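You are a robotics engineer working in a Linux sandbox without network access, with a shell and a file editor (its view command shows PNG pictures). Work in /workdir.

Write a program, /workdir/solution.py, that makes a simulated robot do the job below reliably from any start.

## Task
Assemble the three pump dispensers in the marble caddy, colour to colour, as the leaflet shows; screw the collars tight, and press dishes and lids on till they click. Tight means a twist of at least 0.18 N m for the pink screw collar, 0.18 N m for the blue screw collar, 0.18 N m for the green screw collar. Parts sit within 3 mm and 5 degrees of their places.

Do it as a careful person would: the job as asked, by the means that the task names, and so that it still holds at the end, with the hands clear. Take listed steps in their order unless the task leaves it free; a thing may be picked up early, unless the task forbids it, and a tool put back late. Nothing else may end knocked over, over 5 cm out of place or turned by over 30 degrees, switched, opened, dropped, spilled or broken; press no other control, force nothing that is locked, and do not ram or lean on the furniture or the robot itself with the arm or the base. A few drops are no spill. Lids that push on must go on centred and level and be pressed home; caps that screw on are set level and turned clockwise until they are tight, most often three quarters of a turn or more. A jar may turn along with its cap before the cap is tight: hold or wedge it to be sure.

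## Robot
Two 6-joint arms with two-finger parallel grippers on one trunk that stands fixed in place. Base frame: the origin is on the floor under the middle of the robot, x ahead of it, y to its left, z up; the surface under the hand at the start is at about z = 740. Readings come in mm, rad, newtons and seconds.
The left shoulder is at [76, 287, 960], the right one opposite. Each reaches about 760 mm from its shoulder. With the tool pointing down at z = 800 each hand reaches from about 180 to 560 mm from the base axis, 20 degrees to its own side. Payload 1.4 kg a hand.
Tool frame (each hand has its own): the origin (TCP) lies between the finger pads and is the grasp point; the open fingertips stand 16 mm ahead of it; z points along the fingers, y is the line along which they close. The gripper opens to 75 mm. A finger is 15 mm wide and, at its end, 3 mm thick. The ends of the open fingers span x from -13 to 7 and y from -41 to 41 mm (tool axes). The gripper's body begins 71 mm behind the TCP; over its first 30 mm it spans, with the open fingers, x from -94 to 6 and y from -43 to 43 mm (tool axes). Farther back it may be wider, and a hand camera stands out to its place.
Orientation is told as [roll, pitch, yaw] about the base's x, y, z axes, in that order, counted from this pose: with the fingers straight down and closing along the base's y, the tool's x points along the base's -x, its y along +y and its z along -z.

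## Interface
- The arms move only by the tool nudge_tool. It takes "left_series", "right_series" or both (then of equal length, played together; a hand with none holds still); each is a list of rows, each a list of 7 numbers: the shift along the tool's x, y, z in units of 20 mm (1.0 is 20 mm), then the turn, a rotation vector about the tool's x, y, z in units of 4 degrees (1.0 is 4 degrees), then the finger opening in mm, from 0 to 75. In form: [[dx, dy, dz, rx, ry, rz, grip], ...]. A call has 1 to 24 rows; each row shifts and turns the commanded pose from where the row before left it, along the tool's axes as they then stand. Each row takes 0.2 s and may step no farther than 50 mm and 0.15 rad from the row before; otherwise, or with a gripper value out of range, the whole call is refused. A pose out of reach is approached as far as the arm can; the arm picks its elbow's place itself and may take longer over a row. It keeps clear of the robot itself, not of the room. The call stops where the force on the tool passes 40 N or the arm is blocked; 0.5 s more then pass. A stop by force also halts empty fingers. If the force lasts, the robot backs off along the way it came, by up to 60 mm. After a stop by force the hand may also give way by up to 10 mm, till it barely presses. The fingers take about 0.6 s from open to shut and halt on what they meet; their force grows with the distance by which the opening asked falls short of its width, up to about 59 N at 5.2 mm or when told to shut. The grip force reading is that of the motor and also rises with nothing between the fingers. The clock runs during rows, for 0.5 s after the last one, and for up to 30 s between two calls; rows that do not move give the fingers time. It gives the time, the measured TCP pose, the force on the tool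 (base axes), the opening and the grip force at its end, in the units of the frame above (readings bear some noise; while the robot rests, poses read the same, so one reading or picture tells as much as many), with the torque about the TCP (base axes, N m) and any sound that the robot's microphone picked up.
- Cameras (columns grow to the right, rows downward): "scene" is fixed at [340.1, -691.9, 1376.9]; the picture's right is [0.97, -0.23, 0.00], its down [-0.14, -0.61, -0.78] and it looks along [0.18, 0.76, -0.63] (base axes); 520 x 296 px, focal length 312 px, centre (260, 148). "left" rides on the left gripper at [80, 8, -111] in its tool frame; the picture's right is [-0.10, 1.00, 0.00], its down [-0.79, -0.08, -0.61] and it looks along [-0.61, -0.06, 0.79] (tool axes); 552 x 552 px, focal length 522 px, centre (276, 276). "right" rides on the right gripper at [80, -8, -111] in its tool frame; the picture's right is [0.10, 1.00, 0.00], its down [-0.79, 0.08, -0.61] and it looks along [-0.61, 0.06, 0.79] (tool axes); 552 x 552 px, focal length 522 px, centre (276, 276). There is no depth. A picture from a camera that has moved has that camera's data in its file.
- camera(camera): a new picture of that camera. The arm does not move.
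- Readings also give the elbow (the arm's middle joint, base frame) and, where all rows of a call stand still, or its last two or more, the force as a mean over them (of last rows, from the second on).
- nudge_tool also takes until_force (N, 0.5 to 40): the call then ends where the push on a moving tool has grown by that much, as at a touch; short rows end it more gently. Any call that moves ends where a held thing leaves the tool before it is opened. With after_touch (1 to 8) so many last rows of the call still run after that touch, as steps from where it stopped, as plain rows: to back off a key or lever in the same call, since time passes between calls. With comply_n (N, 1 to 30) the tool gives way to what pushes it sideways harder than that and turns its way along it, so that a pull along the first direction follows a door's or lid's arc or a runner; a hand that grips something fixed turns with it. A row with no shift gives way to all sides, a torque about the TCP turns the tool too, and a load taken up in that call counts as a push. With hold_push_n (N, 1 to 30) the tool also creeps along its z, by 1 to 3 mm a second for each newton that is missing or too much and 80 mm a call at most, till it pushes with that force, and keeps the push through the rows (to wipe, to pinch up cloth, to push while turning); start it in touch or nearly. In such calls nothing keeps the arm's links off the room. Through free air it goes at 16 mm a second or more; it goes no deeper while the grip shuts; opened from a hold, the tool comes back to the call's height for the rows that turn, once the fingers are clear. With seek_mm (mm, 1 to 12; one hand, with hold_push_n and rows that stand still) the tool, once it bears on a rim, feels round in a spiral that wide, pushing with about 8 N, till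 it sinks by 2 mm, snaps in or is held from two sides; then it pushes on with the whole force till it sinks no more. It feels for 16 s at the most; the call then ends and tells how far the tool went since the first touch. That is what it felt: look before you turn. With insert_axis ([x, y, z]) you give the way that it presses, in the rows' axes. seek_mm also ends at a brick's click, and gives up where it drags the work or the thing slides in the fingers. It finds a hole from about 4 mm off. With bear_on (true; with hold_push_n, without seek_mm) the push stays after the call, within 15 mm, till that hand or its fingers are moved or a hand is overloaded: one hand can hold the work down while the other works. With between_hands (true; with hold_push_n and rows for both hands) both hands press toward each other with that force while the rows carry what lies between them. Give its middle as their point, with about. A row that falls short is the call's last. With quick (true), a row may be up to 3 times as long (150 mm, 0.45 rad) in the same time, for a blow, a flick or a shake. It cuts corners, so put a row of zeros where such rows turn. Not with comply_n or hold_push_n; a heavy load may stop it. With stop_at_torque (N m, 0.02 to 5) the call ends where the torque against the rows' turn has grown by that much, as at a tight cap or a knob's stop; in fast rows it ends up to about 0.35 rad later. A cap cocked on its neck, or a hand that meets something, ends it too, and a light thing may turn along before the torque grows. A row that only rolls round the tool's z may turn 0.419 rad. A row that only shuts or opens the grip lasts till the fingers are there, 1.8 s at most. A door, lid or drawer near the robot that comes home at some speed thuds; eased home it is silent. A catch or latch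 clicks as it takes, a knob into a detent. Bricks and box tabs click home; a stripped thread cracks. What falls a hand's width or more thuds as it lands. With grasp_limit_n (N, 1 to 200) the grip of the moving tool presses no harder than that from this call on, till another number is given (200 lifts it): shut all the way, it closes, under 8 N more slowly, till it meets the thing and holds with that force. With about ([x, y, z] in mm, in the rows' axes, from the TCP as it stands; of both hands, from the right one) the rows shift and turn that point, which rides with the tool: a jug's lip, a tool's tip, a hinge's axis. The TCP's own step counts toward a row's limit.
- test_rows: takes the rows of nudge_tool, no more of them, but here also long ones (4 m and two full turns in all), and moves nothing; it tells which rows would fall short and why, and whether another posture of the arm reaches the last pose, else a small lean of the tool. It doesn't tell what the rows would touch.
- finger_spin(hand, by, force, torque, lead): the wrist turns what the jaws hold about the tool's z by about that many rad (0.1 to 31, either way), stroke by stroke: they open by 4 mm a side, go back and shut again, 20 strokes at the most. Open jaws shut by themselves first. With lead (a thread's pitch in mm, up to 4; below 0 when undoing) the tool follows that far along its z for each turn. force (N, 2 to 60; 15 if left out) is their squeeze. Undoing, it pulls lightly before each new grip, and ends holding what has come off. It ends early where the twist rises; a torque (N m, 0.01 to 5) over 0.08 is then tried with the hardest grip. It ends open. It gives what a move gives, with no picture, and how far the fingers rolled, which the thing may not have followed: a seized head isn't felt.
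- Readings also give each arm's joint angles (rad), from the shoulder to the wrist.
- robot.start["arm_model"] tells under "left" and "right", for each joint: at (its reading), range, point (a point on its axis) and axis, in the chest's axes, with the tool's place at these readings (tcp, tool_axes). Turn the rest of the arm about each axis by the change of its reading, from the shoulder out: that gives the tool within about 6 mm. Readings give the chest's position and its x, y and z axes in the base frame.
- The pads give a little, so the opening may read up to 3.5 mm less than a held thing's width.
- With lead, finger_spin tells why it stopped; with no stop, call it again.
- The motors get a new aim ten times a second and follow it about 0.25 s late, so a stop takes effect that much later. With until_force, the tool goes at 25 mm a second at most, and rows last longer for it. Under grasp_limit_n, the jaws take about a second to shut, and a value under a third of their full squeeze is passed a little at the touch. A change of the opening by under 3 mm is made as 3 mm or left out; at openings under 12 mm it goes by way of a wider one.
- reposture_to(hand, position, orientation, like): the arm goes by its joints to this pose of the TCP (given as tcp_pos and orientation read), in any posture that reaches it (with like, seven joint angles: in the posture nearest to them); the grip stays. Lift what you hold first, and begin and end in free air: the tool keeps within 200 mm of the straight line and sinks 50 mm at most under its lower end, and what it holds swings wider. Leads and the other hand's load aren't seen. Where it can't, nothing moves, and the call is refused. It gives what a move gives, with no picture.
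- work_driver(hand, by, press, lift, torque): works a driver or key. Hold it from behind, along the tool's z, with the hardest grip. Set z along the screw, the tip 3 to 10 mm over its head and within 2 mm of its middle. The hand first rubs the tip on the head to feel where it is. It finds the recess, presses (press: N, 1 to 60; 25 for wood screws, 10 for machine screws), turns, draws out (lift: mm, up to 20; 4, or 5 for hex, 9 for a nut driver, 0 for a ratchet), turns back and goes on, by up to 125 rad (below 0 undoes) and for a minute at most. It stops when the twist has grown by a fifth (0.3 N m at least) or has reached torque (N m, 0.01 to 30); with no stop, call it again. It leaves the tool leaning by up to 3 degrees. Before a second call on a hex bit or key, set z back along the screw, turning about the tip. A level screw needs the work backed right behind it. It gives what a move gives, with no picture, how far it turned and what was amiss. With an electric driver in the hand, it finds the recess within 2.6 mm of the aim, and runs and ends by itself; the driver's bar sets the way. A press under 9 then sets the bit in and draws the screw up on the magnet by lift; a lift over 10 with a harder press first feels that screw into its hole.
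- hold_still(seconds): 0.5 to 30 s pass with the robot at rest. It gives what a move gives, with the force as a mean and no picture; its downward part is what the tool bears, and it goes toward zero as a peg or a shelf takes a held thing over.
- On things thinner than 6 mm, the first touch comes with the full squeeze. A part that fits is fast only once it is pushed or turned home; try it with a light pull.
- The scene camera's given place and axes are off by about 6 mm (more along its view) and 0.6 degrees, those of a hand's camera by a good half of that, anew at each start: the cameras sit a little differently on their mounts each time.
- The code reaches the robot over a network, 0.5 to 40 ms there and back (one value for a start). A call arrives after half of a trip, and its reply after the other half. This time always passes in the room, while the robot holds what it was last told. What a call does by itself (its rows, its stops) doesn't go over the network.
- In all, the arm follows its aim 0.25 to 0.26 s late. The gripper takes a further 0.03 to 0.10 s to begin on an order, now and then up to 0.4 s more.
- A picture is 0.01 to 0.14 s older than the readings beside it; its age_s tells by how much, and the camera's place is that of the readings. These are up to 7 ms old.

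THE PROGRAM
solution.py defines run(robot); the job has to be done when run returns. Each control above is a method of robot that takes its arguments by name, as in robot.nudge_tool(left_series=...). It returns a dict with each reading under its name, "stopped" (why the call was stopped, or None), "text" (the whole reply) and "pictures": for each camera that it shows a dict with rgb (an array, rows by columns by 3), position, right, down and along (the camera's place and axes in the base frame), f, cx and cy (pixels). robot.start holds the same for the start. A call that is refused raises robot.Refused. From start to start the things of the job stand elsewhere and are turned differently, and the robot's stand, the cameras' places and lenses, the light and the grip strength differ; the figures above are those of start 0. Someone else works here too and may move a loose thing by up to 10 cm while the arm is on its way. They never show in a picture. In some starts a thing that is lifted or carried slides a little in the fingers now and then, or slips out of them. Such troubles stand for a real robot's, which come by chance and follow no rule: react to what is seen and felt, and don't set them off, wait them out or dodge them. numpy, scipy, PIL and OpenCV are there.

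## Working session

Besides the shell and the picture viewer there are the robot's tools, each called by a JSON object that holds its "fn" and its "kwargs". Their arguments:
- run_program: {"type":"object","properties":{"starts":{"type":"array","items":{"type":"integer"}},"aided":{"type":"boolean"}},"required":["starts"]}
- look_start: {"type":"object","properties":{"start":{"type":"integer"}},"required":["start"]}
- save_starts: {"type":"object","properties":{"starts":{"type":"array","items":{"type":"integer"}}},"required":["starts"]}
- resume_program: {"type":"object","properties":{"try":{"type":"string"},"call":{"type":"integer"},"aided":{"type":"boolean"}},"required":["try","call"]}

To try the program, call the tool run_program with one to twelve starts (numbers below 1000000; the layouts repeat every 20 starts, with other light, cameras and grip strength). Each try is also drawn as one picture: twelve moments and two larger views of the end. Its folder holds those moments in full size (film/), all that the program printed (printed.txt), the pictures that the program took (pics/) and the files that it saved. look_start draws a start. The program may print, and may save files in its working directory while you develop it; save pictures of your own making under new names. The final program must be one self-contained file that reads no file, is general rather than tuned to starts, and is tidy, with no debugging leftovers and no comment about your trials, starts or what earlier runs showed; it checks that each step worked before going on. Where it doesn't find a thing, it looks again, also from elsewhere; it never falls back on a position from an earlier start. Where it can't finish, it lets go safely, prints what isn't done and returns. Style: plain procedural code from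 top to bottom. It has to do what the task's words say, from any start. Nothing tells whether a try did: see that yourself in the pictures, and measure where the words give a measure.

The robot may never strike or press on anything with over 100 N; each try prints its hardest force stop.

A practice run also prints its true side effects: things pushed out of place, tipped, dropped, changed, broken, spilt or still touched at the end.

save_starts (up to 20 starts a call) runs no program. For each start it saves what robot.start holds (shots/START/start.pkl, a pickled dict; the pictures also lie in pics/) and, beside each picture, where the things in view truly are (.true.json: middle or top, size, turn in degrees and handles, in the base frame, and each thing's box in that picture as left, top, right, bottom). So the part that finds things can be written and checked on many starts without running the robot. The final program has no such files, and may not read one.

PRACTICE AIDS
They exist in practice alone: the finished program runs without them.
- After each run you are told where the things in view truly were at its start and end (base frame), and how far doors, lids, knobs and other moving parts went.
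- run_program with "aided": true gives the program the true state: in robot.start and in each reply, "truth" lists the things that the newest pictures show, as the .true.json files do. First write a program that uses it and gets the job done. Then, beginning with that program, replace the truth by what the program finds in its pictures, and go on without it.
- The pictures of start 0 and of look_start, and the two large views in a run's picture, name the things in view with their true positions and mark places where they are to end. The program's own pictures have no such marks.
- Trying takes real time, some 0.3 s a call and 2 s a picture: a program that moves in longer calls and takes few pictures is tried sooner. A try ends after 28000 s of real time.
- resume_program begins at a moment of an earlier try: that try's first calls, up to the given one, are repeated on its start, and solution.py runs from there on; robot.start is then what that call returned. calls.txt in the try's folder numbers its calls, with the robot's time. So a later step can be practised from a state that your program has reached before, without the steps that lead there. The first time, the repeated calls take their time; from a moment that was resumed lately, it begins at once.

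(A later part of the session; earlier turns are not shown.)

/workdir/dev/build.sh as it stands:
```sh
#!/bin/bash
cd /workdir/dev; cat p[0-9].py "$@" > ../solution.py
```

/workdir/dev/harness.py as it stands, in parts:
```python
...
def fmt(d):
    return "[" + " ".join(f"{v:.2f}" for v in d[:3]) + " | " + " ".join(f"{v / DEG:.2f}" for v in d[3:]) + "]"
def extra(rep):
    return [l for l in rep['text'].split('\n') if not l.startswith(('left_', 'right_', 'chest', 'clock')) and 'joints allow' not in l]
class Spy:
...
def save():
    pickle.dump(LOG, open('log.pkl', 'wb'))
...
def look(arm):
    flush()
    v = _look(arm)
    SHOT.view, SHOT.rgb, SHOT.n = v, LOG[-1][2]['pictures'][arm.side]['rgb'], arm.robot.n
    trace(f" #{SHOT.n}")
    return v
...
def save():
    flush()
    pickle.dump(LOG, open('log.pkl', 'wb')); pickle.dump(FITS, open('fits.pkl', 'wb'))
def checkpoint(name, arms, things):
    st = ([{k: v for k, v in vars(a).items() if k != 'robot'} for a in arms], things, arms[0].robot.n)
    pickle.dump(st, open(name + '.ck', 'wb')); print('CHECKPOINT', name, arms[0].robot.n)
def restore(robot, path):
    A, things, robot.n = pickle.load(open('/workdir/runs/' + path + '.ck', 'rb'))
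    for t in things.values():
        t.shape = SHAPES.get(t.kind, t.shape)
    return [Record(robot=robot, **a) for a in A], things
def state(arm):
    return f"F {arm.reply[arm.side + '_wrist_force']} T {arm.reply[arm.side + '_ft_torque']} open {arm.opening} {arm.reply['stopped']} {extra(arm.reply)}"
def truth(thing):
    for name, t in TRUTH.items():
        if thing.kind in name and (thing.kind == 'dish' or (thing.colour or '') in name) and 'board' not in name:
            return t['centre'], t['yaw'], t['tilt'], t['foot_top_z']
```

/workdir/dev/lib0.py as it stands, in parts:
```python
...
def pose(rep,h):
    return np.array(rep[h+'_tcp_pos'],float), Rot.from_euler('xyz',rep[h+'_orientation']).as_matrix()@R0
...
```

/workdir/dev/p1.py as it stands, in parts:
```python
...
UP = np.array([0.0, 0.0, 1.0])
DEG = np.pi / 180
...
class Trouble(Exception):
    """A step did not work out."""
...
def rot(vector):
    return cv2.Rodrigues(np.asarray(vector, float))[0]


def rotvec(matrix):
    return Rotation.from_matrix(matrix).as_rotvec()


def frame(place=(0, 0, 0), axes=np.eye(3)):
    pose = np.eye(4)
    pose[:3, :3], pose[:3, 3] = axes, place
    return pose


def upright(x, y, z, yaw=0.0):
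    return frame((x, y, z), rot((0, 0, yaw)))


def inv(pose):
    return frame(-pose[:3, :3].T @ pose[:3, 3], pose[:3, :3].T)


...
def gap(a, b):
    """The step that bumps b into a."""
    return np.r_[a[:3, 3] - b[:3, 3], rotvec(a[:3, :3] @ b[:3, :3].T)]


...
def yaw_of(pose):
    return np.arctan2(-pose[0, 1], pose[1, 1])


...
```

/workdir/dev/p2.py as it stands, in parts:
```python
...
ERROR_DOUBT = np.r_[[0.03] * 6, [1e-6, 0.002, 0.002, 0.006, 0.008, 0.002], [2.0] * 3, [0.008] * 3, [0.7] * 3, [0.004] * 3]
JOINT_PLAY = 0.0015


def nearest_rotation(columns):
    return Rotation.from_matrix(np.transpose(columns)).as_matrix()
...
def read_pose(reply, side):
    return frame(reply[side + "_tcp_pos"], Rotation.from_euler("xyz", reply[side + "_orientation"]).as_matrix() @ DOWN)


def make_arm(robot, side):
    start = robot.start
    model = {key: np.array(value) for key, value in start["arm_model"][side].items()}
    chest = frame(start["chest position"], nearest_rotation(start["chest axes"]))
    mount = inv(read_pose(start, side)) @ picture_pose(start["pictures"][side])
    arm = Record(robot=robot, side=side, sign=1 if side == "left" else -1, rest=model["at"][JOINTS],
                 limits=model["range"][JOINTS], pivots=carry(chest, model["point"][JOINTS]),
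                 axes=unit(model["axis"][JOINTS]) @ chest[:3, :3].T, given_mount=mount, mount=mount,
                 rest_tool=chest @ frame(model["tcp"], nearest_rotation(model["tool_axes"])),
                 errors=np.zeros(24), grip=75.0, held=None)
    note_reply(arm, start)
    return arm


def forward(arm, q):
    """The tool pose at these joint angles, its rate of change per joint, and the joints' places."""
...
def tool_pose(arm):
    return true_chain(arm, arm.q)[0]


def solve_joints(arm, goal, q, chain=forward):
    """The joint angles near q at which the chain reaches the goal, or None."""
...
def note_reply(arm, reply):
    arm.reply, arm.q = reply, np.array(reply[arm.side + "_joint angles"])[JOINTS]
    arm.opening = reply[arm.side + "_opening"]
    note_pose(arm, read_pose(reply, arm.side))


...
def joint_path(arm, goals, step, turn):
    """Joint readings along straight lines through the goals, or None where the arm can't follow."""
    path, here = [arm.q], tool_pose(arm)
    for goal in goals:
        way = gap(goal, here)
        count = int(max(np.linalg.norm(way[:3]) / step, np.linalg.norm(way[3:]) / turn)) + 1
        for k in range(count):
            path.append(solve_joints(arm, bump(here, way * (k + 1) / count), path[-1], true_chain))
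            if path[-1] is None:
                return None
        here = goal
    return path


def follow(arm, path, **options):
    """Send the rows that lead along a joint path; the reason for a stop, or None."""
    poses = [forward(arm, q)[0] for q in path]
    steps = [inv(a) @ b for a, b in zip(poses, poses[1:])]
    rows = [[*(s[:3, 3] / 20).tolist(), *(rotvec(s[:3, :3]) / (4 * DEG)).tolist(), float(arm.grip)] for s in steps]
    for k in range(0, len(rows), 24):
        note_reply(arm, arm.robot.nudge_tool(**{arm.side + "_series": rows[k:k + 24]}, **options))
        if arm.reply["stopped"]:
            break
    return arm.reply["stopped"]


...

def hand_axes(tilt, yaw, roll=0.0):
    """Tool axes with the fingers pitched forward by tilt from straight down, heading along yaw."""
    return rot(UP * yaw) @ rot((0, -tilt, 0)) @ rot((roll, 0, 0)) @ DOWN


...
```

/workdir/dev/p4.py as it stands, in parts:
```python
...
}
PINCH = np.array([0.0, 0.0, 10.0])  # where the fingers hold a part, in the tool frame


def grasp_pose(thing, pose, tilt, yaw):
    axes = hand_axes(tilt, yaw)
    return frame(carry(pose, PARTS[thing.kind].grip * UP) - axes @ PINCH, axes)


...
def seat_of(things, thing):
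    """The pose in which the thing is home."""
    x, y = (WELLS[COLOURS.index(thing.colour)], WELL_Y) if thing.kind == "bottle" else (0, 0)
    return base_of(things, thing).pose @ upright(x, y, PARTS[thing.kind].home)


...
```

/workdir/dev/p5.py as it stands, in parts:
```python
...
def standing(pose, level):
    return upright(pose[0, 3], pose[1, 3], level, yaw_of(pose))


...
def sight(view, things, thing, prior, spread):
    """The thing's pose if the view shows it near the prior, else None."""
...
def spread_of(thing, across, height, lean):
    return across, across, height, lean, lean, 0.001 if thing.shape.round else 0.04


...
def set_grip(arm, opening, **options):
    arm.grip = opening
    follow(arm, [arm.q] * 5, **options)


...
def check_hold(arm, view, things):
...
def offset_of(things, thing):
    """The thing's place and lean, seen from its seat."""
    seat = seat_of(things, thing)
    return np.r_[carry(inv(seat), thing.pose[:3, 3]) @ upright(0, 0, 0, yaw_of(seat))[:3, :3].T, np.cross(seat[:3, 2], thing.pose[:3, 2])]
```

{"fn": "resume_program", "kwargs": {"try": "011_start0", "call": 212, "aided": true}}

```text
start 0: the program ran to its end; ended at 377 s after 75 calls; force stops 0; side effects: pump collar pink is still touched; picture: runs/012_start0/film.png
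truly, at the start (base frame, mm): marble dispenser caddy middle [483.0, 40.0, 753.0], turned -90.0 degrees; pink square bottle middle [493.0, 342.0, 789.0], turned -108.0 degrees; pink pump core middle [365.0, 306.0, 795.0], turned -108.0 degrees; blue square bottle middle [469.0, 271.0, 789.0], turned -108.0 degrees; green square bottle middle [517.0, 414.0, 789.0], turned -108.0 degrees; pink screw collar middle [367.0, -167.0, 758.0], turned -93.0 degrees; steel pump dish middle [445.0, -171.0, 757.0], turned -93.0 degrees; pink dust lid middle [514.0, -325.0, 767.0], turned -93.0 degrees; blue screw collar middle [363.0, -242.0, 758.0], turned -93.0 degrees; steel pump dish middle [440.0, -246.0, 757.0], turned -93.0 degrees; blue dust lid middle [522.0, -175.0, 767.0], turned -93.0 degrees; green screw collar middle [358.0, -317.0, 758.0], turned -93.0 degrees; steel pump dish middle [436.0, -321.0, 757.0], turned -93.0 degrees; green dust lid middle [518.0, -250.0, 767.0], turned -93.0 degrees; right pump dispenser parts board middle [440.0, -246.0, 744.0], turned -93.0 degrees; left pump dispenser parts board middle [445.0, 358.0, 762.0], turned -108.0 degrees
truly, at the end (base frame, mm): marble dispenser caddy middle [483.0, 40.0, 753.0], turned -90.0 degrees; pink square bottle middle [488.0, 108.0, 790.0], turned 180.0 degrees; pink pump core middle [489.0, 108.0, 814.0], turned -135.0 degrees; blue square bottle middle [487.0, 40.0, 789.0], turned 180.0 degrees; blue pump core middle [487.0, 39.0, 813.0], turned -163.0 degrees; green square bottle middle [487.0, -28.0, 789.0], turned -90.0 degrees; green pump core middle [487.0, -28.0, 813.0], turned -160.0 degrees; pink screw collar middle [489.0, 108.0, 833.0], turned 73.0 degrees; steel pump dish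 middle [445.0, -171.0, 757.0], turned -93.0 degrees; pink dust lid middle [514.0, -325.0, 767.0], turned -93.0 degrees; blue screw collar middle [363.0, -242.0, 758.0], turned -93.0 degrees; steel pump dish middle [440.0, -246.0, 757.0], turned -93.0 degrees; blue dust lid middle [522.0, -175.0, 767.0], turned -93.0 degrees; green screw collar middle [358.0, -317.0, 758.0], turned -93.0 degrees; steel pump dish middle [436.0, -321.0, 757.0], turned -93.0 degrees; green dust lid middle [518.0, -250.0, 767.0], turned -93.0 degrees
87 | 0.23 0.65 0.17] sd [0.33 0.18 0.23 | 0.22 0.32 0.16]
    pink core q 0.43 n 13 tint 0.00 [0.09 -0.12 0.06 | 0.09 0.07 -0.00] sd [0.38 0.30 0.23 | 0.21 0.27 0.06]
  OFF [0.19 0.03 4.99 | -0.32 0.20 0.01] F [1.9, 2.5, 0.8] T [0.0, -0.01, 0.01] open 37.0 None []
 #265
    pink collar q 0.97 n 61 tint 1.00 [-1.00 -0.17 -1.34 | -0.52 -1.28 0.00] sd [0.15 0.52 0.21 | 0.55 0.48 0.06]
   regrip [0.40 -0.98 -2.58 | -0.68 0.25 -0.11]
TURN -59.52112825128071 ([490.0, 107.0, 834.0], -169.0, 3, [823.0, 845.0])
 #268
    pink collar q 0.92 n 40 tint 1.00 [0.53 -0.11 0.78 | 0.67 0.60 0.00] sd [0.61 0.24 0.27 | 0.53 0.59 0.06]
    pink bottle q 0.81 n 118 tint 1.00 [-0.01 -0.22 -0.70 | -0.25 0.30 0.35] sd [0.35 0.22 0.29 | 0.26 0.38 0.19]
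    pink core q 0.52 n 14 tint 0.00 [0.04 -0.01 0.06 | 0.00 0.02 0.00] sd [0.38 0.30 0.21 | 0.21 0.27 0.06]
  OFF [0.54 0.12 4.24 | -0.31 0.40 0.02] F [-1.4, -2.1, -0.1] T [0.0, -0.01, 0.05] open 36.8 None []
 #272
    pink collar q 0.84 n 49 tint 1.00 [-2.17 -0.27 -0.03 | -0.03 -1.41 0.00] sd [0.15 0.62 0.24 | 0.59 0.53 0.06]
   regrip [0.63 -0.37 -1.26 | 0.07 -0.13 0.13]
TURN -59.300043984832186 ([490.0, 107.0, 834.0], 132.0, 2, [823.0, 845.0])
 #275
    pink collar q 0.88 n 42 tint 1.00 [0.93 -0.49 0.47 | 0.01 0.54 -0.00] sd [0.59 0.23 0.26 | 0.51 0.57 0.06]
    pink bottle q 0.86 n 136 tint 1.00 [-0.24 -0.10 0.08 | -0.42 0.37 -0.05] sd [0.33 0.19 0.20 | 0.23 0.31 0.16]
    pink core q 0.58 n 16 tint 0.00 [0.07 -0.03 0.06 | 0.02 0.04 -0.00] sd [0.37 0.30 0.21 | 0.21 0.27 0.06]
  OFF [0.09 0.15 3.92 | -0.31 0.12 0.01] F [-1.1, -2.2, -0.1] T [0.03, -0.03, 0.05] open 36.8 None []
 #279
    pink collar q 0.88 n 56 tint 1.00 [-2.28 -1.20 -0.56 | -0.15 -1.59 0.00] sd [0.15 0.56 0.23 | 0.58 0.54 0.06]
   regrip [1.05 -0.10 -0.15 | -0.24 -0.01 0.08]
TURN -59.727443423073986 ([490.0, 108.0, 833.0], 73.0, 2, [822.0, 844.0])
 #282
    pink collar q 0.87 n 48 tint 1.00 [1.37 -0.50 0.81 | 0.40 0.50 0.00] sd [0.51 0.22 0.23 | 0.51 0.51 0.06]
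    pink bottle q 0.88 n 126 tint 1.00 [-0.46 -0.29 -0.24 | -0.42 -0.13 0.14] sd [0.34 0.21 0.25 | 0.25 0.36 0.19]
    pink core q 0.74 n 17 tint 0.00 [0.10 -0.10 0.08 | 0.08 0.07 -0.00] sd [0.38 0.30 0.21 | 0.21 0.27 0.06]
  OFF [0.16 0.26 3.24 | -0.42 0.26 0.02] F [-1.5, -3.3, 1.6] T [0.08, 0.02, 0.04] open 37.0 None []
 #286
    pink collar q 0.86 n 55 tint 1.00 [-1.34 -1.94 0.11 | 0.09 -1.58 0.00] sd [0.15 0.53 0.20 | 0.53 0.52 0.06]
   regrip [0.51 -0.32 -1.04 | 0.08 0.03 -0.05]
CHECKPOINT turned 287
```

```bash
cd /workdir; grep -E "OFF|^\(|CHECK|TROU|TURN|regrip" runs/012_start0/printed.txt | cut -c1-250
```

```text
  OFF [-0.11 2.62 58.85 | -0.25 -1.38 -0.00] F [-2.7, -2.3, -2.3] T [0.0, -0.04, -0.07] open 37.0 None []
  OFF [-1.30 1.15 41.64 | -0.09 0.02 0.00] F [-0.3, 0.6, -0.1] T [-0.02, 0.0, -0.05] open 37.0 None []
  OFF [0.61 1.23 22.71 | -0.14 0.53 0.00] F [0.5, 0.9, -0.1] T [-0.04, 0.04, -0.01] open 37.0 None []
  OFF [1.25 1.27 18.51 | 1.37 -0.41 -0.00] F [0.5, 0.0, 1.9] T [-0.06, 0.0, -0.01] open 37.0 None []
  OFF [0.20 -0.69 9.27 | 0.12 -0.00 -0.00] F [-2.3, -1.8, 2.9] T [0.03, 0.05, -0.02] open 37.0 None []
  OFF [0.29 -0.38 9.11 | -0.03 0.01 0.00] F [-2.0, -2.2, 6.3] T [-0.06, 0.06, 0.07] open 37.0 None []
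CHECKPOINT set 224
TURN -59.99345176563583 ([488.0, 109.0, 836.0], -178.0, 1, [826.0, 847.0])
  OFF [0.46 0.36 7.38 | -0.13 -0.49 0.01] F [-2.7, -2.9, 5.8] T [0.02, 0.05, 0.03] open 37.0 None []
   regrip [-0.48 -6.42 -10.48 | -1.32 1.20 -0.24]
TURN -59.056766718015666 ([487.0, 108.0, 836.0], 123.0, 0, [826.0, 846.0])
  OFF [-0.09 0.09 7.01 | 0.02 -0.48 -0.00] F [-0.7, -1.6, -0.3] T [0.02, 0.01, 0.06] open 37.2 None []
   regrip [0.65 -0.71 -0.30 | -0.40 0.19 -0.00]
TURN -59.41920693217528 ([487.0, 108.0, 835.0], 65.0, 0, [825.0, 845.0])
  OFF [0.32 -0.05 6.49 | -0.02 -0.02 0.00] F [-1.3, -1.6, 1.2] T [0.02, -0.03, 0.04] open 36.8 None []
   regrip [2.24 -0.33 0.74 | -0.02 -0.27 -0.23]
TURN -59.5760928771653 ([488.0, 107.0, 835.0], 7.0, 1, [825.0, 845.0])
  OFF [0.58 0.16 5.83 | -0.30 -0.44 -0.00] F [-2.8, -4.1, -0.4] T [-0.01, 0.02, 0.03] open 36.8 None []
   regrip [0.19 0.47 -0.74 | 0.20 0.12 0.32]
TURN -59.63079924196984 ([489.0, 107.0, 835.0], -52.0, 1, [824.0, 845.0])
  OFF [0.14 0.07 5.60 | -0.27 -0.19 0.00] F [-0.9, -2.3, -0.1] T [0.03, 0.0, 0.06] open 37.0 None []
   regrip [0.74 -0.50 -0.70 | -0.08 -0.17 0.08]
TURN -59.36580583086337 ([489.0, 107.0, 835.0], -110.0, 2, [824.0, 845.0])
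  OFF [0.19 0.03 4.99 | -0.32 0.20 0.01] F [1.9, 2.5, 0.8] T [0.0, -0.01, 0.01] open 37.0 None []
   regrip [0.40 -0.98 -2.58 | -0.68 0.25 -0.11]
TURN -59.52112825128071 ([490.0, 107.0, 834.0], -169.0, 3, [823.0, 845.0])
  OFF [0.54 0.12 4.24 | -0.31 0.40 0.02] F [-1.4, -2.1, -0.1] T [0.0, -0.01, 0.05] open 36.8 None []
   regrip [0.63 -0.37 -1.26 | 0.07 -0.13 0.13]
TURN -59.300043984832186 ([490.0, 107.0, 834.0], 132.0, 2, [823.0, 845.0])
  OFF [0.09 0.15 3.92 | -0.31 0.12 0.01] F [-1.1, -2.2, -0.1] T [0.03, -0.03, 0.05] open 36.8 None []
   regrip [1.05 -0.10 -0.15 | -0.24 -0.01 0.08]
TURN -59.727443423073986 ([490.0, 108.0, 833.0], 73.0, 2, [822.0, 844.0])
  OFF [0.16 0.26 3.24 | -0.42 0.26 0.02] F [-1.5, -3.3, 1.6] T [0.08, 0.02, 0.04] open 37.0 None []
   regrip [0.51 -0.32 -1.04 | 0.08 0.03 -0.05]
CHECKPOINT turned 287
```

```bash
cd /workdir
cat > /tmp/t2.py <<'E'
import glob
for f in sorted(glob.glob('/workdir/dev/p[0-9].py'))+['/workdir/dev/harness.py']: exec(open(f).read())
ld=lambda r:pickle.load(open(f'/workdir/runs/{r}_start0/log.pkl','rb'))
L=ld('009')[:127]+ld('011')+ld('012'); side='right'
st=pickle.load(open(f'/workdir/shots/0/start.pkl','rb')); arm=make_arm(Record(start=st),side)
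C=read_pose(st,side)
for i,(n,kw,r) in enumerate(L):
    if side+'_series' not in kw: continue
    for row in kw.get(side+'_series',[]): C=C@frame(np.array(row[:3])*20,rot(np.array(row[3:6])*4*DEG))
    note_reply(arm,r); qc=solve_joints(arm,C,arm.q)
    J=forward(arm,arm.q)[1]; tau=J.T@np.r_[np.array(r[side+'_wrist_force'])/1000,r[side+'_ft_torque']]
    if 195<i<250: print(i+1,fmt(gap(C,read_pose(r,side))),(qc-arm.q)/DEG if qc is not None else None,tau,r[side+'_wrist_force'])
E
./py /tmp/t2.py
```

```text
198 [-1.68 1.11 -3.66 | 0.33 0.21 0.41] [ 0.07  0.51  0.37 -0.52 -0.38 -0.39] [ 0.   -0.33 -0.16  0.05 -0.07 -0.02] [-0.2, -0.2, 1.2]
200 [-2.02 0.11 -1.41 | 0.36 0.50 0.47] [-0.13  0.41 -0.1   0.51 -0.49 -0.71] [-0.23 -0.16 -0.18 -0.08  0.09 -0.03] [0.4, -0.6, 0.3]
202 [-0.99 -0.19 -1.51 | 0.46 0.38 0.34] [-0.26  0.49 -0.19  0.38 -0.55 -0.71] [ 0.29 -0.17 -0.17 -0.06 -0.15  0.01] [0.0, 1.0, 0.4]
204 [0.49 0.23 0.12 | 0.32 0.10 0.21] [-0.15  0.22 -0.32  0.38 -0.34 -0.43] [ 0.18 -0.05  0.08  0.05 -0.09  0.  ] [-0.5, 0.4, 0.3]
206 [0.60 -0.16 0.89 | 0.10 -0.11 0.32] [-0.09 -0.02 -0.23  0.41 -0.09 -0.5 ] [ 0.21  0.05  0.37  0.25 -0.08  0.05] [-1.2, 0.2, 0.5]
207 [0.40 -0.16 0.59 | 0.10 -0.11 0.09] [-0.08 -0.07 -0.04  0.1  -0.08 -0.2 ] [ 0.18 -0.14 -0.08 -0.01 -0.11 -0.04] [-0.1, 0.4, 0.4]
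209 [1.96 -0.31 3.09 | 0.15 -0.44 0.11] [-0.15 -0.37 -0.31  0.39 -0.06 -0.32] [ 0.11  0.03 -0.17 -0.18 -0.1  -0.04] [0.5, 0.6, -0.5]
211 [1.64 2.10 0.53 | -0.03 0.11 0.05] [ 0.02  0.66 -1.23  0.68 -0.06  0.01] [-0.15 -0.44 -0.13  0.07  0.04 -0.02] [-0.3, -0.7, 1.0]
213 [0.00 0.40 -1.35 | 0.00 0.37 0.47] [-0.09  0.9  -1.5   0.99 -0.5  -0.37] [0.04 1.5  1.45 0.97 0.06 0.12] [-2.7, -2.3, -2.3]
215 [0.65 -0.35 -1.45 | 0.10 0.33 0.32] [-0.19  0.63 -0.92  0.59 -0.51 -0.32] [ 0.33  0.06  0.01 -0.01 -0.06  0.06] [-0.3, 0.6, -0.1]
217 [0.07 -1.00 -0.45 | 0.17 0.27 0.28] [-0.2   0.04  0.03  0.13 -0.51 -0.28] [ 0.17  0.02 -0.13 -0.15 -0.03  0.01] [0.5, 0.9, -0.1]
219 [-1.27 -2.99 -7.16 | -0.48 0.55 0.12] [-0.16  0.19  0.98 -0.35 -0.13 -0.26] [-0.21 -1.08 -0.7  -0.22  0.05 -0.02] [0.5, 0.0, 1.9]
221 [-1.07 -3.75 -14.50 | -1.36 0.58 -0.19] [-0.01  1.15  0.56 -0.33  0.67 -0.19] [ 0.15 -1.3  -0.26  0.41 -0.2   0.13] [-2.3, -1.8, 2.9]
223 [-1.06 -3.63 -25.24 | -1.56 0.70 -0.35] [ 0.03  1.96  1.38 -1.78  0.84 -0.04] [-0.05 -3.17 -1.34  0.18 -0.21  0.03] [-2.0, -2.2, 6.3]
225 [-3.35 -2.54 -25.85 | -1.14 1.59 -0.30] [-0.01  2.35  0.67 -0.95 -0.2   0.48] [-0.09 -2.83 -0.98  0.38  0.19 -0.1 ] [-2.7, -2.9, 5.8]
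227 [-3.75 -2.44 -27.05 | -1.16 1.64 -0.30] [ 0.02  2.39  0.84 -1.1  -0.21  0.53] [ 0.27 -0.67 -0.62 -0.37 -0.08  0.06] [0.5, 1.1, 0.9]
228 [-6.11 -11.52 -16.43 | -2.61 2.44 -0.22] [-0.37  1.17  0.17  2.32  0.26 -0.35] [ 0.49 -0.71 -0.33 -0.02 -0.21  0.06] [-1.0, 0.2, 1.3]
229 [-3.66 -5.34 -5.66 | -1.21 1.13 -0.05] [-0.12  0.26  0.26  1.18  0.14 -0.16] [ 0.3  -0.49 -0.01  0.23 -0.1   0.02] [-1.6, -0.8, 1.1]
231 [-3.56 -5.14 -5.96 | -1.14 0.96 -0.15] [-0.09  0.05  0.78  0.66  0.25 -0.07] [ 0.59 -0.12  0.27  0.38 -0.15  0.04] [-2.1, -0.6, 0.6]
232 [-4.53 -4.29 -6.78 | -1.42 1.17 -1.08] [ 0.16  0.9  -0.79  2.04  0.68  1.09] [-0.32  0.36  0.51  0.39  0.06 -0.1 ] [-0.7, -1.6, -0.3]
234 [-4.23 -3.69 -6.48 | -1.40 1.12 -0.56] [ 0.15  0.91 -0.83  1.89  0.45  0.59] [ 0.06  0.36  0.41  0.28 -0.05 -0.07] [-0.8, -0.8, -0.4]
235 [-0.59 -0.07 -0.50 | -0.32 0.16 0.28] [ 0.05  0.37 -0.74  0.77  0.02 -0.28] [0.01 0.55 0.65 0.46 0.01 0.04] [-1.3, -1.2, -0.6]
236 [0.27 0.04 -0.60 | 0.13 -0.09 0.27] [-0.05 -0.03  0.23 -0.28 -0.19 -0.27] [ 0.69  0.22  0.39  0.34 -0.19  0.07] [-1.8, -0.1, -0.1]
238 [-0.03 -0.16 -0.70 | 0.04 0.03 0.22] [-0.05  0.04  0.09 -0.06 -0.18 -0.21] [ 0.07 -1.23 -1.01 -0.5  -0.1  -0.  ] [1.1, 1.2, 1.9]
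239 [-0.58 0.20 -0.90 | -0.12 -0.10 -0.36] [ 0.14  0.08  0.06 -0.    0.39  0.37] [-0.1  -0.48  0.06  0.33  0.07 -0.08] [-1.3, -1.6, 1.2]
241 [-0.88 0.50 0.10 | -0.21 -0.13 -0.25] [ 0.2   0.1  -0.21  0.27  0.43  0.29] [ 0.44 -0.65 -0.46 -0.18 -0.11  0.02] [-0.2, 0.8, 1.1]
242 [0.24 -0.86 -1.23 | -0.20 0.18 0.21] [-0.1   0.35 -0.51  0.51 -0.13 -0.29] [ 0.35  0.51  0.62  0.43 -0.06  0.03] [-1.7, -0.8, -0.6]
243 [-0.53 -1.38 -2.47 | -0.16 0.38 0.43] [-0.15  0.31 -0.17  0.4  -0.41 -0.46] [ 0.05  0.22  0.51  0.47 -0.01  0.07] [-1.7, -1.4, 0.0]
245 [-0.13 -1.58 -1.17 | -0.09 0.22 -0.07] [-0.13 -0.08  0.35 -0.04 -0.09 -0.02] [ 0.39  0.7   0.8   0.56 -0.13  0.08] [-2.0, -1.0, -0.8]
246 [-1.40 -1.22 -1.40 | -0.65 0.04 -0.49] [ 0.19  0.23 -0.26  0.65  0.7   0.4 ] [-0.56  0.8   1.36  1.16  0.17 -0.17] [-2.8, -4.1, -0.4]
248 [-1.10 0.58 -0.40 | -0.22 0.09 -0.08] [ 0.16  0.26 -0.48  0.5   0.19  0.17] [-0.46 -0.45 -0.28 -0.08  0.14 -0.07] [0.7, -0.5, 0.8]
249 [-0.96 -0.66 -1.38 | 0.14 0.40 0.44] [-0.14  0.05  0.17  0.1  -0.61 -0.33] [ 0.31  0.15  0.36  0.33 -0.05  0.06] [-1.5, -0.6, 0.0]
250 [-0.41 -1.28 -0.76 | 0.01 0.21 0.20] [-0.14 -0.1   0.32  0.01 -0.3  -0.23] [-0.32 -0.31 -0.59 -0.52  0.09 -0.04] [2.0, 1.2, 0.1]
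```

```bash
cd /workdir; ./py - <<'E'
s=open('/workdir/dev/p2.py').read()
a=s.index('def follow(arm'); b=s.index('def hand_axes')
s=s[:a]+'''def yielding(arm, q):
    """How far each joint's aim has to lead it for the fingers to press straight down with one newton."""
    tool, rates, _ = forward(arm, q)
    return rates.T @ np.r_[-UP, np.cross(tool[:3, :3] @ PINCH, -UP)] / STIFFNESS


def follow(arm, path, push=0.0, **options):
    """Lead the joints along a path, pressing down with push (N, or one value for each step); the reason for a stop."""
    aims = [arm.aim] + [q + arm.lag + force * yielding(arm, q) for q, force in zip(path, np.broadcast_to(push, len(path)))]
    rows = []
    for a, b in zip(aims, aims[1:]):
        way = gap(forward(arm, b)[0], forward(arm, a)[0])
        count = int(max(np.linalg.norm(way[:3]) / 45, np.linalg.norm(way[3:]) / 0.14)) + 1
        poses = [forward(arm, q)[0] for q in np.linspace(a, b, count + 1)]
        steps = [inv(start) @ end for start, end in zip(poses, poses[1:])]
        rows += [[*(s[:3, 3] / 20).tolist(), *(rotvec(s[:3, :3]) / (4 * DEG)).tolist(), float(arm.grip)] for s in steps]
    arm.aim = aims[-1]
    for k in range(0, len(rows), 24):
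        note_reply(arm, arm.robot.nudge_tool(**{arm.side + "_series": rows[k:k + 24]}, **options))
        if arm.reply["stopped"]:
            arm.aim = arm.q + arm.lag
            break
    return arm.reply["stopped"]


def path_to(arm, *goals, step=30.0, turn=0.12):
    path = joint_path(arm, goals, step, turn)
    if path is None:
        raise Trouble(f"the {arm.side} hand can't reach that far")
    return path + path[-1:]


def move(arm, *goals, step=30.0, turn=0.12):
    """Lead the tool through free air along straight lines, and learn how far the joints trail their aims."""
    if follow(arm, path_to(arm, *goals, step=step, turn=turn)):
        raise Trouble(f"the {arm.side} hand was stopped on its way")
    arm.lag = arm.aim - arm.q


'''+s[b:]
s=s.replace('''        here = goal
    return path
''','''        here = goal
    return path[1:]
''')
s=s.replace('''JOINT_PLAY = 0.0015
''','''JOINT_PLAY = 0.0015
STIFFNESS = np.array([80, 80, 80, 10, 10, 10]) * 1000.0     # N mm / rad
PINCH = np.array([0.0, 0.0, 10.0])  # where the fingers hold a part, in the tool frame
''')
s=s.replace('''    note_reply(arm, start)
''','''    note_reply(arm, start)
    arm.aim, arm.lag = arm.q, np.zeros(6)
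''')
open('/workdir/dev/p2.py','w').write(s)
s=open('/workdir/dev/p4.py').read()
s=s.replace('PINCH = np.array([0.0, 0.0, 10.0])  # where the fingers hold a part, in the tool frame\n','')
open('/workdir/dev/p4.py','w').write(s)
s=open('/workdir/dev/p5.py').read()
s=s.replace('follow(arm, [arm.q] * 5, **options)','follow(arm, [arm.q] * 4, **options)')
open('/workdir/dev/p5.py','w').write(s)
s=open('/workdir/dev/harness.py').read()
s=s.replace("    return [Record(robot=robot, **a) for a in A], things","    return [Record(robot=robot, **{'aim': a['q'], 'lag': np.zeros(6), **a}) for a in A], things")
open('/workdir/dev/harness.py','w').write(s)
E
cat > dev/x7.py <<'E'
def both(arm, things):
    thing = arm.held
    v = look(arm); check_hold(arm, v, things)
    b = things['bottle', thing.colour]; p = sight(v, things, b, b.pose, spread_of(b, 3, 2, 0.02))
    if p is not None: b.pose = p
    c = things['core', thing.colour]; c.pose = seat_of(things, c)
    print('  OFF', fmt(offset_of(things, thing)), state(arm))
def run(robot):
    global trace
    trace = lambda *a: None
    robot = Spy(robot)
    try:
        arms, things = restore(robot, '012_start0/turned')
        arm = arms[1]; thing = arm.held; yaw = 74 * DEG
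        q0 = arm.q; z0 = tool_pose(arm)
        for f in (5, 10, 20, 30, 0):
            follow(arm, [q0] * 6, f); print('PUSH', f, fmt(gap(tool_pose(arm), z0)), (arm.q - q0) / DEG, state(arm))
        both(arm, things)
        for k in range(10):
            seat = standing(things['bottle', 'pink'].pose, thing.pose[2, 3]); seat[:2, 3] = things['bottle', 'pink'].pose[:2, 3]
            start = seat @ upright(0, 0, 0, yaw_of(tool_pose(arm)) - yaw_of(seat @ inv(arm.hold))) @ inv(arm.hold)
            for a in range(0, 60, 6 if k > 2 else 20):
                n = 6 if k > 2 else 20
                poses = [seat @ upright(0, 0, 0, -j * DEG) @ inv(seat) @ start for j in np.linspace(a, a + n, 4)[1:]]
                follow(arm, path_to(arm, *poses, step=20, turn=0.14), 4)
                lag = (yaw_of(tool_pose(arm)) - yaw_of(poses[-1])) / DEG
                print('  turn', a + n, f'lag {lag:.2f}', state(arm))
                if lag > 4 or arm.reply['stopped'] or extra(arm.reply): break
            follow(arm, [arm.q] * 3)
            both(arm, things); print(truth(thing), truth(things['bottle', 'pink']), truth(things['caddy']))
            if lag > 4 or arm.reply['stopped'] or extra(arm.reply): break
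            set_grip(arm, 48); arm.held = None
            goal = grasp_pose(thing, thing.pose, 35 * DEG, yaw)
            move(arm, goal, step=10)
            v = look(arm); thing.pose = sight(v, things, thing, thing.pose, spread_of(thing, 2, 2, 0.02))
            b = things['bottle', thing.colour]; b.pose = sight(v, things, b, b.pose, spread_of(b, 3, 2, 0.02))
            print('   regrip', fmt(gap(tool_pose(arm), goal)))
            set_grip(arm, 0); arm.held, arm.hold = thing, inv(tool_pose(arm)) @ thing.pose
            checkpoint(f'turn{k}', arms, things)
        checkpoint('tight', arms, things)
    except Trouble as e:
        print('TROUBLE', e)
    finally:
        save()
E
dev/build.sh harness.py x7.py
```

```text
(no output)
```

{"fn": "resume_program", "kwargs": {"try": "012_start0", "call": 287, "aided": true}}

```text
start 0: the program ran to its end; ended at 390 s after 9 calls; force stops 0; side effects: pump collar pink is still touched; picture: runs/013_start0/film.png
truly, at the start (base frame, mm): marble dispenser caddy middle [483.0, 40.0, 753.0], turned -90.0 degrees; pink square bottle middle [493.0, 342.0, 789.0], turned -108.0 degrees; pink pump core middle [365.0, 306.0, 795.0], turned -108.0 degrees; blue square bottle middle [469.0, 271.0, 789.0], turned -108.0 degrees; green square bottle middle [517.0, 414.0, 789.0], turned -108.0 degrees; pink screw collar middle [367.0, -167.0, 758.0], turned -93.0 degrees; steel pump dish middle [445.0, -171.0, 757.0], turned -93.0 degrees; pink dust lid middle [514.0, -325.0, 767.0], turned -93.0 degrees; blue screw collar middle [363.0, -242.0, 758.0], turned -93.0 degrees; steel pump dish middle [440.0, -246.0, 757.0], turned -93.0 degrees; blue dust lid middle [522.0, -175.0, 767.0],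 turned -93.0 degrees; green screw collar middle [358.0, -317.0, 758.0], turned -93.0 degrees; steel pump dish middle [436.0, -321.0, 757.0], turned -93.0 degrees; green dust lid middle [518.0, -250.0, 767.0], turned -93.0 degrees; right pump dispenser parts board middle [440.0, -246.0, 744.0], turned -93.0 degrees; left pump dispenser parts board middle [445.0, 358.0, 762.0], turned -108.0 degrees
truly, at the end (base frame, mm): marble dispenser caddy middle [483.0, 40.0, 753.0], turned -90.0 degrees; pink square bottle middle [487.0, 108.0, 789.0], turned 180.0 degrees; pink pump core middle [488.0, 108.0, 813.0], turned -136.0 degrees; blue square bottle middle [487.0, 40.0, 789.0], turned 180.0 degrees; blue pump core middle [487.0, 39.0, 813.0], turned -163.0 degrees; green square bottle middle [487.0, -28.0, 789.0], turned -90.0 degrees; green pump core middle [487.0, -28.0, 813.0], turned -160.0 degrees; pink screw collar middle [487.0, 108.0, 832.0], turned 54.0 degrees; steel pump dish middle [445.0, -171.0, 757.0], turned -93.0 degrees; pink dust lid middle [514.0, -325.0, 767.0], turned -93.0 degrees; blue screw collar middle [363.0, -242.0, 758.0], turned -93.0 degrees; steel pump dish middle [440.0, -246.0, 757.0], turned -93.0 degrees; blue dust lid middle [522.0, -175.0, 767.0], turned -93.0 degrees; green screw collar middle [358.0, -317.0, 758.0], turned -93.0 degrees; steel pump dish middle [436.0, -321.0, 757.0], turned -93.0 degrees; green dust lid middle [518.0, -250.0, 767.0], turned -93.0 degrees
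PUSH 5 [-0.60 -0.53 -1.39 | -0.13 -0.06 -0.01] [ 0.04 -0.2   0.67 -0.42  0.15 -0.03] F [0.1, 0.0, 4.0] T [0.06, -0.03, 0.01] open 36.8 None []
PUSH 10 [-0.99 -1.36 -3.19 | -0.41 0.02 0.22] [ 0.03 -0.03  0.63 -0.21  0.17 -0.33] F [-1.5, -0.1, 9.3] T [0.05, -0.14, -0.03] open 36.8 None []
PUSH 20 [-1.31 0.97 -0.82 | -0.00 0.00 0.34] [ 0.14 -0.01  0.19 -0.12 -0.1  -0.19] F [0.3, -0.8, 2.0] T [-0.09, 0.01, -0.01] open 36.8 stopped in row 7 (right hand): the arm was blocked; the commanded pose is now the measured one ['stops so far: 1', 'stopped in row 7 (right hand): the arm was blocked; the commanded pose is now the measured one']
PUSH 30 [-2.95 1.11 -1.93 | 0.67 -0.62 0.40] [ 0.23 -1.65  3.93 -3.16 -0.18 -0.09] F [-1.2, -0.9, 0.0] T [-0.06, -0.01, 0.0] open 36.8 stopped in row 8 (right hand): the arm was blocked; the commanded pose is now the measured one ['stops so far: 2', 'stopped in row 8 (right hand): the arm was blocked; the commanded pose is now the measured one']
PUSH 0 [-1.00 0.87 -1.22 | -0.00 0.00 0.23] [ 0.12  0.03  0.21 -0.21 -0.05 -0.1 ] F [-1.6, -1.0, 0.1] T [0.1, 0.0, 0.01] open 36.8 None ['stops so far: 2']
  OFF [-0.29 0.05 3.35 | -0.77 -0.41 0.02] F [-1.6, -1.0, 0.1] T [0.1, 0.0, 0.01] open 36.8 None ['stops so far: 2']
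  turn 20 lag 0.68 F [-0.8, 0.1, 5.2] T [-0.08, 0.09, 0.08] open 36.8 None ['stops so far: 2']
  OFF [-0.03 -0.03 3.61 | 0.02 -0.01 -0.00] F [0.2, -0.1, 1.3] T [0.02, 0.02, 0.0] open 36.8 None ['stops so far: 2']
([487.0, 108.0, 832.0], 54.0, 0, [822.0, 842.0]) ([487.0, 108.0, 789.0], 180.0, 0, [748.0, 830.0]) ([483.0, 40.0, 753.0], -90.0, 0, [740.0, 766.0])
CHECKPOINT tight 296
```

```bash
cd /workdir; head -30 runs/013_start0/printed.txt | cut -c1-200
```

```text
PUSH 5 [-0.60 -0.53 -1.39 | -0.13 -0.06 -0.01] [ 0.04 -0.2   0.67 -0.42  0.15 -0.03] F [0.1, 0.0, 4.0] T [0.06, -0.03, 0.01] open 36.8 None []
PUSH 10 [-0.99 -1.36 -3.19 | -0.41 0.02 0.22] [ 0.03 -0.03  0.63 -0.21  0.17 -0.33] F [-1.5, -0.1, 9.3] T [0.05, -0.14, -0.03] open 36.8 None []
PUSH 20 [-1.31 0.97 -0.82 | -0.00 0.00 0.34] [ 0.14 -0.01  0.19 -0.12 -0.1  -0.19] F [0.3, -0.8, 2.0] T [-0.09, 0.01, -0.01] open 36.8 stopped in row 7 (right hand): the arm was blocked; the commanded
PUSH 30 [-2.95 1.11 -1.93 | 0.67 -0.62 0.40] [ 0.23 -1.65  3.93 -3.16 -0.18 -0.09] F [-1.2, -0.9, 0.0] T [-0.06, -0.01, 0.0] open 36.8 stopped in row 8 (right hand): the arm was blocked; the commanded
PUSH 0 [-1.00 0.87 -1.22 | -0.00 0.00 0.23] [ 0.12  0.03  0.21 -0.21 -0.05 -0.1 ] F [-1.6, -1.0, 0.1] T [0.1, 0.0, 0.01] open 36.8 None ['stops so far: 2']
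  OFF [-0.29 0.05 3.35 | -0.77 -0.41 0.02] F [-1.6, -1.0, 0.1] T [0.1, 0.0, 0.01] open 36.8 None ['stops so far: 2']
  turn 20 lag 0.68 F [-0.8, 0.1, 5.2] T [-0.08, 0.09, 0.08] open 36.8 None ['stops so far: 2']
  OFF [-0.03 -0.03 3.61 | 0.02 -0.01 -0.00] F [0.2, -0.1, 1.3] T [0.02, 0.02, 0.0] open 36.8 None ['stops so far: 2']
([487.0, 108.0, 832.0], 54.0, 0, [822.0, 842.0]) ([487.0, 108.0, 789.0], 180.0, 0, [748.0, 830.0]) ([483.0, 40.0, 753.0], -90.0, 0, [740.0, 766.0])
CHECKPOINT tight 296
```

```bash
cd /workdir
./py - <<'E'
s=open('/workdir/dev/p2.py').read()
s=s.replace("            arm.aim = arm.q + arm.lag\n","            arm.aim, arm.lag = arm.q, np.zeros(6)\n")
open('/workdir/dev/p2.py','w').write(s)
s=open('/workdir/dev/harness.py').read()
s=s.replace("'chest', 'clock'))","'chest', 'clock', 'stops so far', 'stopped'))")
open('/workdir/dev/harness.py','w').write(s)
s=open('/workdir/dev/x7.py').read()
s=s.replace("for f in (5, 10, 20, 30, 0):","for f in (12, 14, 16, 18, 0):")
open('/workdir/dev/x7.py','w').write(s)
E
dev/build.sh harness.py x7.py
```

```text
(no output)
```

{"fn": "resume_program", "kwargs": {"try": "012_start0", "call": 287, "aided": true}}

```text
start 0: the program ran to its end; ended at 435 s after 45 calls; force stops 0; side effects: pump collar pink is still touched; picture: runs/014_start0/film.png
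truly, at the start (base frame, mm): marble dispenser caddy middle [483.0, 40.0, 753.0], turned -90.0 degrees; pink square bottle middle [493.0, 342.0, 789.0], turned -108.0 degrees; pink pump core middle [365.0, 306.0, 795.0], turned -108.0 degrees; blue square bottle middle [469.0, 271.0, 789.0], turned -108.0 degrees; green square bottle middle [517.0, 414.0, 789.0], turned -108.0 degrees; pink screw collar middle [367.0, -167.0, 758.0], turned -93.0 degrees; steel pump dish middle [445.0, -171.0, 757.0], turned -93.0 degrees; pink dust lid middle [514.0, -325.0, 767.0], turned -93.0 degrees; blue screw collar middle [363.0, -242.0, 758.0], turned -93.0 degrees; steel pump dish middle [440.0, -246.0, 757.0], turned -93.0 degrees; blue dust lid middle [522.0, -175.0, 767.0], turned -93.0 degrees; green screw collar middle [358.0, -317.0, 758.0], turned -93.0 degrees; steel pump dish middle [436.0, -321.0, 757.0], turned -93.0 degrees; green dust lid middle [518.0, -250.0, 767.0], turned -93.0 degrees; right pump dispenser parts board middle [440.0, -246.0, 744.0], turned -93.0 degrees; left pump dispenser parts board middle [445.0, 358.0, 762.0], turned -108.0 degrees
truly, at the end (base frame, mm): marble dispenser caddy middle [483.0, 40.0, 753.0], turned -90.0 degrees; pink square bottle middle [487.0, 108.0, 789.0], turned 179.0 degrees; pink pump core middle [488.0, 108.0, 813.0], turned -136.0 degrees; blue square bottle middle [487.0, 40.0, 789.0], turned 180.0 degrees; blue pump core middle [487.0, 39.0, 813.0], turned -163.0 degrees; green square bottle middle [487.0, -28.0, 789.0], turned -90.0 degrees; green pump core middle [487.0, -28.0, 813.0], turned -160.0 degrees; pink screw collar middle [487.0, 108.0, 831.0], turned -134.0 degrees; steel pump dish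 middle [445.0, -171.0, 757.0], turned -93.0 degrees; pink dust lid middle [514.0, -325.0, 767.0], turned -93.0 degrees; blue screw collar middle [363.0, -242.0, 758.0], turned -93.0 degrees; steel pump dish middle [440.0, -246.0, 757.0], turned -93.0 degrees; blue dust lid middle [522.0, -175.0, 767.0], turned -93.0 degrees; green screw collar middle [358.0, -317.0, 758.0], turned -93.0 degrees; steel pump dish middle [436.0, -321.0, 757.0], turned -93.0 degrees; green dust lid middle [518.0, -250.0, 767.0], turned -93.0 degrees
[]
  turn 20 lag 0.69 F [-0.2, 0.8, 6.1] T [-0.14, 0.02, 0.04] open 36.8 None []
  turn 40 lag 0.76 F [-0.4, -1.5, 4.5] T [-0.03, 0.07, 0.03] open 36.8 None []
  turn 60 lag 0.71 F [-1.9, -2.8, 3.0] T [-0.02, -0.02, 0.0] open 36.8 None []
  OFF [0.02 0.08 3.18 | 0.06 -0.25 -0.00] F [0.6, 0.7, 1.8] T [-0.07, 0.02, 0.02] open 36.8 None []
([487.0, 108.0, 832.0], 14.0, 0, [822.0, 842.0]) ([487.0, 108.0, 789.0], 180.0, 0, [748.0, 830.0]) ([483.0, 40.0, 753.0], -90.0, 0, [740.0, 766.0])
   regrip [0.89 -1.25 -1.79 | -0.18 -0.22 -0.28]
CHECKPOINT turn0 302
  turn 20 lag 0.99 F [3.2, 2.9, 5.0] T [-0.14, -0.03, 0.05] open 37.0 None []
  turn 40 lag 0.75 F [-3.4, -2.5, 4.2] T [0.0, -0.1, 0.02] open 37.0 None []
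  turn 60 lag 0.95 F [-1.1, -1.7, 5.0] T [-0.04, -0.08, 0.03] open 37.0 None []
  OFF [0.42 0.07 2.46 | -0.15 -0.12 -0.00] F [-1.6, -2.0, 0.4] T [-0.02, 0.01, -0.03] open 37.0 None []
([489.0, 106.0, 832.0], -45.0, 2, [822.0, 843.0]) ([488.0, 107.0, 790.0], 180.0, 2, [748.0, 832.0]) ([483.0, 40.0, 753.0], -90.0, 0, [740.0, 766.0])
   regrip [1.75 0.47 0.66 | 0.42 -0.39 0.01]
CHECKPOINT turn1 311
  turn 20 lag 0.90 F [0.3, 0.6, 6.0] T [-0.1, -0.07, 0.06] open 37.0 None []
  turn 40 lag 0.78 F [-1.9, -2.1, 3.8] T [-0.02, -0.1, 0.06] open 37.0 None []
  turn 60 lag 0.75 F [-0.5, -2.1, 4.0] T [-0.04, -0.12, 0.06] open 37.0 None []
  OFF [1.00 0.27 1.64 | -0.16 -0.11 0.00] F [-1.4, -0.8, -0.7] T [-0.05, -0.03, -0.01] open 37.0 None []
([489.0, 106.0, 832.0], -103.0, 2, [821.0, 843.0]) ([488.0, 107.0, 790.0], 180.0, 2, [748.0, 832.0]) ([483.0, 40.0, 753.0], -90.0, 0, [740.0, 766.0])
   regrip [1.20 -1.56 -0.81 | 0.04 -0.07 -0.32]
CHECKPOINT turn2 320
  turn 6 lag 1.03 F [1.8, 2.8, 4.3] T [-0.05, -0.04, 0.09] open 37.0 None []
  turn 12 lag 1.19 F [0.3, 1.0, 4.8] T [-0.06, -0.05, 0.07] open 37.0 None []
  turn 18 lag 1.40 F [-0.2, 0.2, 4.8] T [-0.04, -0.06, 0.08] open 37.0 None []
  turn 24 lag 1.93 F [0.4, 1.2, 5.2] T [-0.04, -0.12, 0.14] open 37.0 None []
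  turn 30 lag 3.04 F [-0.4, 0.6, 4.7] T [-0.03, -0.18, 0.32] open 37.0 None []
  turn 36 lag 3.52 F [-1.8, -2.5, 3.1] T [0.01, -0.1, 0.48] open 36.8 None []
  turn 42 lag 3.57 F [-0.1, -1.4, 2.9] T [0.01, -0.08, 0.42] open 37.0 None []
  turn 48 lag 3.43 F [-0.2, -1.5, 1.9] T [-0.01, -0.09, 0.43] open 37.0 None []
  turn 54 lag 3.36 F [-0.4, -1.2, 3.0] T [-0.01, -0.07, 0.39] open 37.0 None []
  turn 60 lag 3.66 F [0.1, -1.2, 3.2] T [0.04, -0.06, 0.47] open 37.0 None []
TROUBLE the pink collar is not in the hand
```

```bash
cd /workdir; head -22 runs/014_start0/printed.txt | cut -c1-200
```

```text
PUSH 12 [-1.38 -1.86 -3.68 | -0.54 0.20 -0.03] [ 0.04 -0.01  0.65 -0.11  0.28 -0.09] F [-1.0, -1.0, 10.1] T [0.06, -0.21, -0.04] open 36.8 None []
PUSH 14 [-2.27 -1.98 -4.69 | -0.74 0.35 0.03] [ 0.1   0.11  0.56  0.11  0.32 -0.12] F [-1.4, -0.1, 13.3] T [0.07, -0.2, -0.04] open 36.8 None []
PUSH 16 [-2.67 -2.49 -5.69 | -0.88 0.49 0.09] [ 0.09  0.21  0.52  0.27  0.3  -0.2 ] F [-0.6, 0.5, 15.9] T [0.1, -0.3, -0.04] open 36.8 None []
PUSH 18 [-3.27 -2.70 -5.99 | -0.99 0.52 0.09] [ 0.13  0.13  0.7   0.26  0.38 -0.2 ] F [-2.0, -0.4, 17.2] T [0.13, -0.3, -0.05] open 36.8 None []
PUSH 0 [-0.21 -0.32 -0.37 | 0.14 -0.14 0.11] [-0.03 -0.37  0.87 -0.66 -0.08 -0.11] F [-0.8, 0.2, 0.4] T [-0.02, -0.01, -0.06] open 36.8 None []
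  OFF [-0.22 -1.11 3.57 | 0.18 -0.21 -0.00] F [-0.8, 0.2, 0.4] T [-0.02, -0.01, -0.06] open 36.8 None []
  turn 20 lag 0.69 F [-0.2, 0.8, 6.1] T [-0.14, 0.02, 0.04] open 36.8 None []
  turn 40 lag 0.76 F [-0.4, -1.5, 4.5] T [-0.03, 0.07, 0.03] open 36.8 None []
  turn 60 lag 0.71 F [-1.9, -2.8, 3.0] T [-0.02, -0.02, 0.0] open 36.8 None []
  OFF [0.02 0.08 3.18 | 0.06 -0.25 -0.00] F [0.6, 0.7, 1.8] T [-0.07, 0.02, 0.02] open 36.8 None []
([487.0, 108.0, 832.0], 14.0, 0, [822.0, 842.0]) ([487.0, 108.0, 789.0], 180.0, 0, [748.0, 830.0]) ([483.0, 40.0, 753.0], -90.0, 0, [740.0, 766.0])
   regrip [0.89 -1.25 -1.79 | -0.18 -0.22 -0.28]
CHECKPOINT turn0 302
  turn 20 lag 0.99 F [3.2, 2.9, 5.0] T [-0.14, -0.03, 0.05] open 37.0 None []
  turn 40 lag 0.75 F [-3.4, -2.5, 4.2] T [0.0, -0.1, 0.02] open 37.0 None []
  turn 60 lag 0.95 F [-1.1, -1.7, 5.0] T [-0.04, -0.08, 0.03] open 37.0 None []
  OFF [0.42 0.07 2.46 | -0.15 -0.12 -0.00] F [-1.6, -2.0, 0.4] T [-0.02, 0.01, -0.03] open 37.0 None []
([489.0, 106.0, 832.0], -45.0, 2, [822.0, 843.0]) ([488.0, 107.0, 790.0], 180.0, 2, [748.0, 832.0]) ([483.0, 40.0, 753.0], -90.0, 0, [740.0, 766.0])
   regrip [1.75 0.47 0.66 | 0.42 -0.39 0.01]
CHECKPOINT turn1 311
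  turn 20 lag 0.90 F [0.3, 0.6, 6.0] T [-0.1, -0.07, 0.06] open 37.0 None []
  turn 40 lag 0.78 F [-1.9, -2.1, 3.8] T [-0.02, -0.1, 0.06] open 37.0 None []
```

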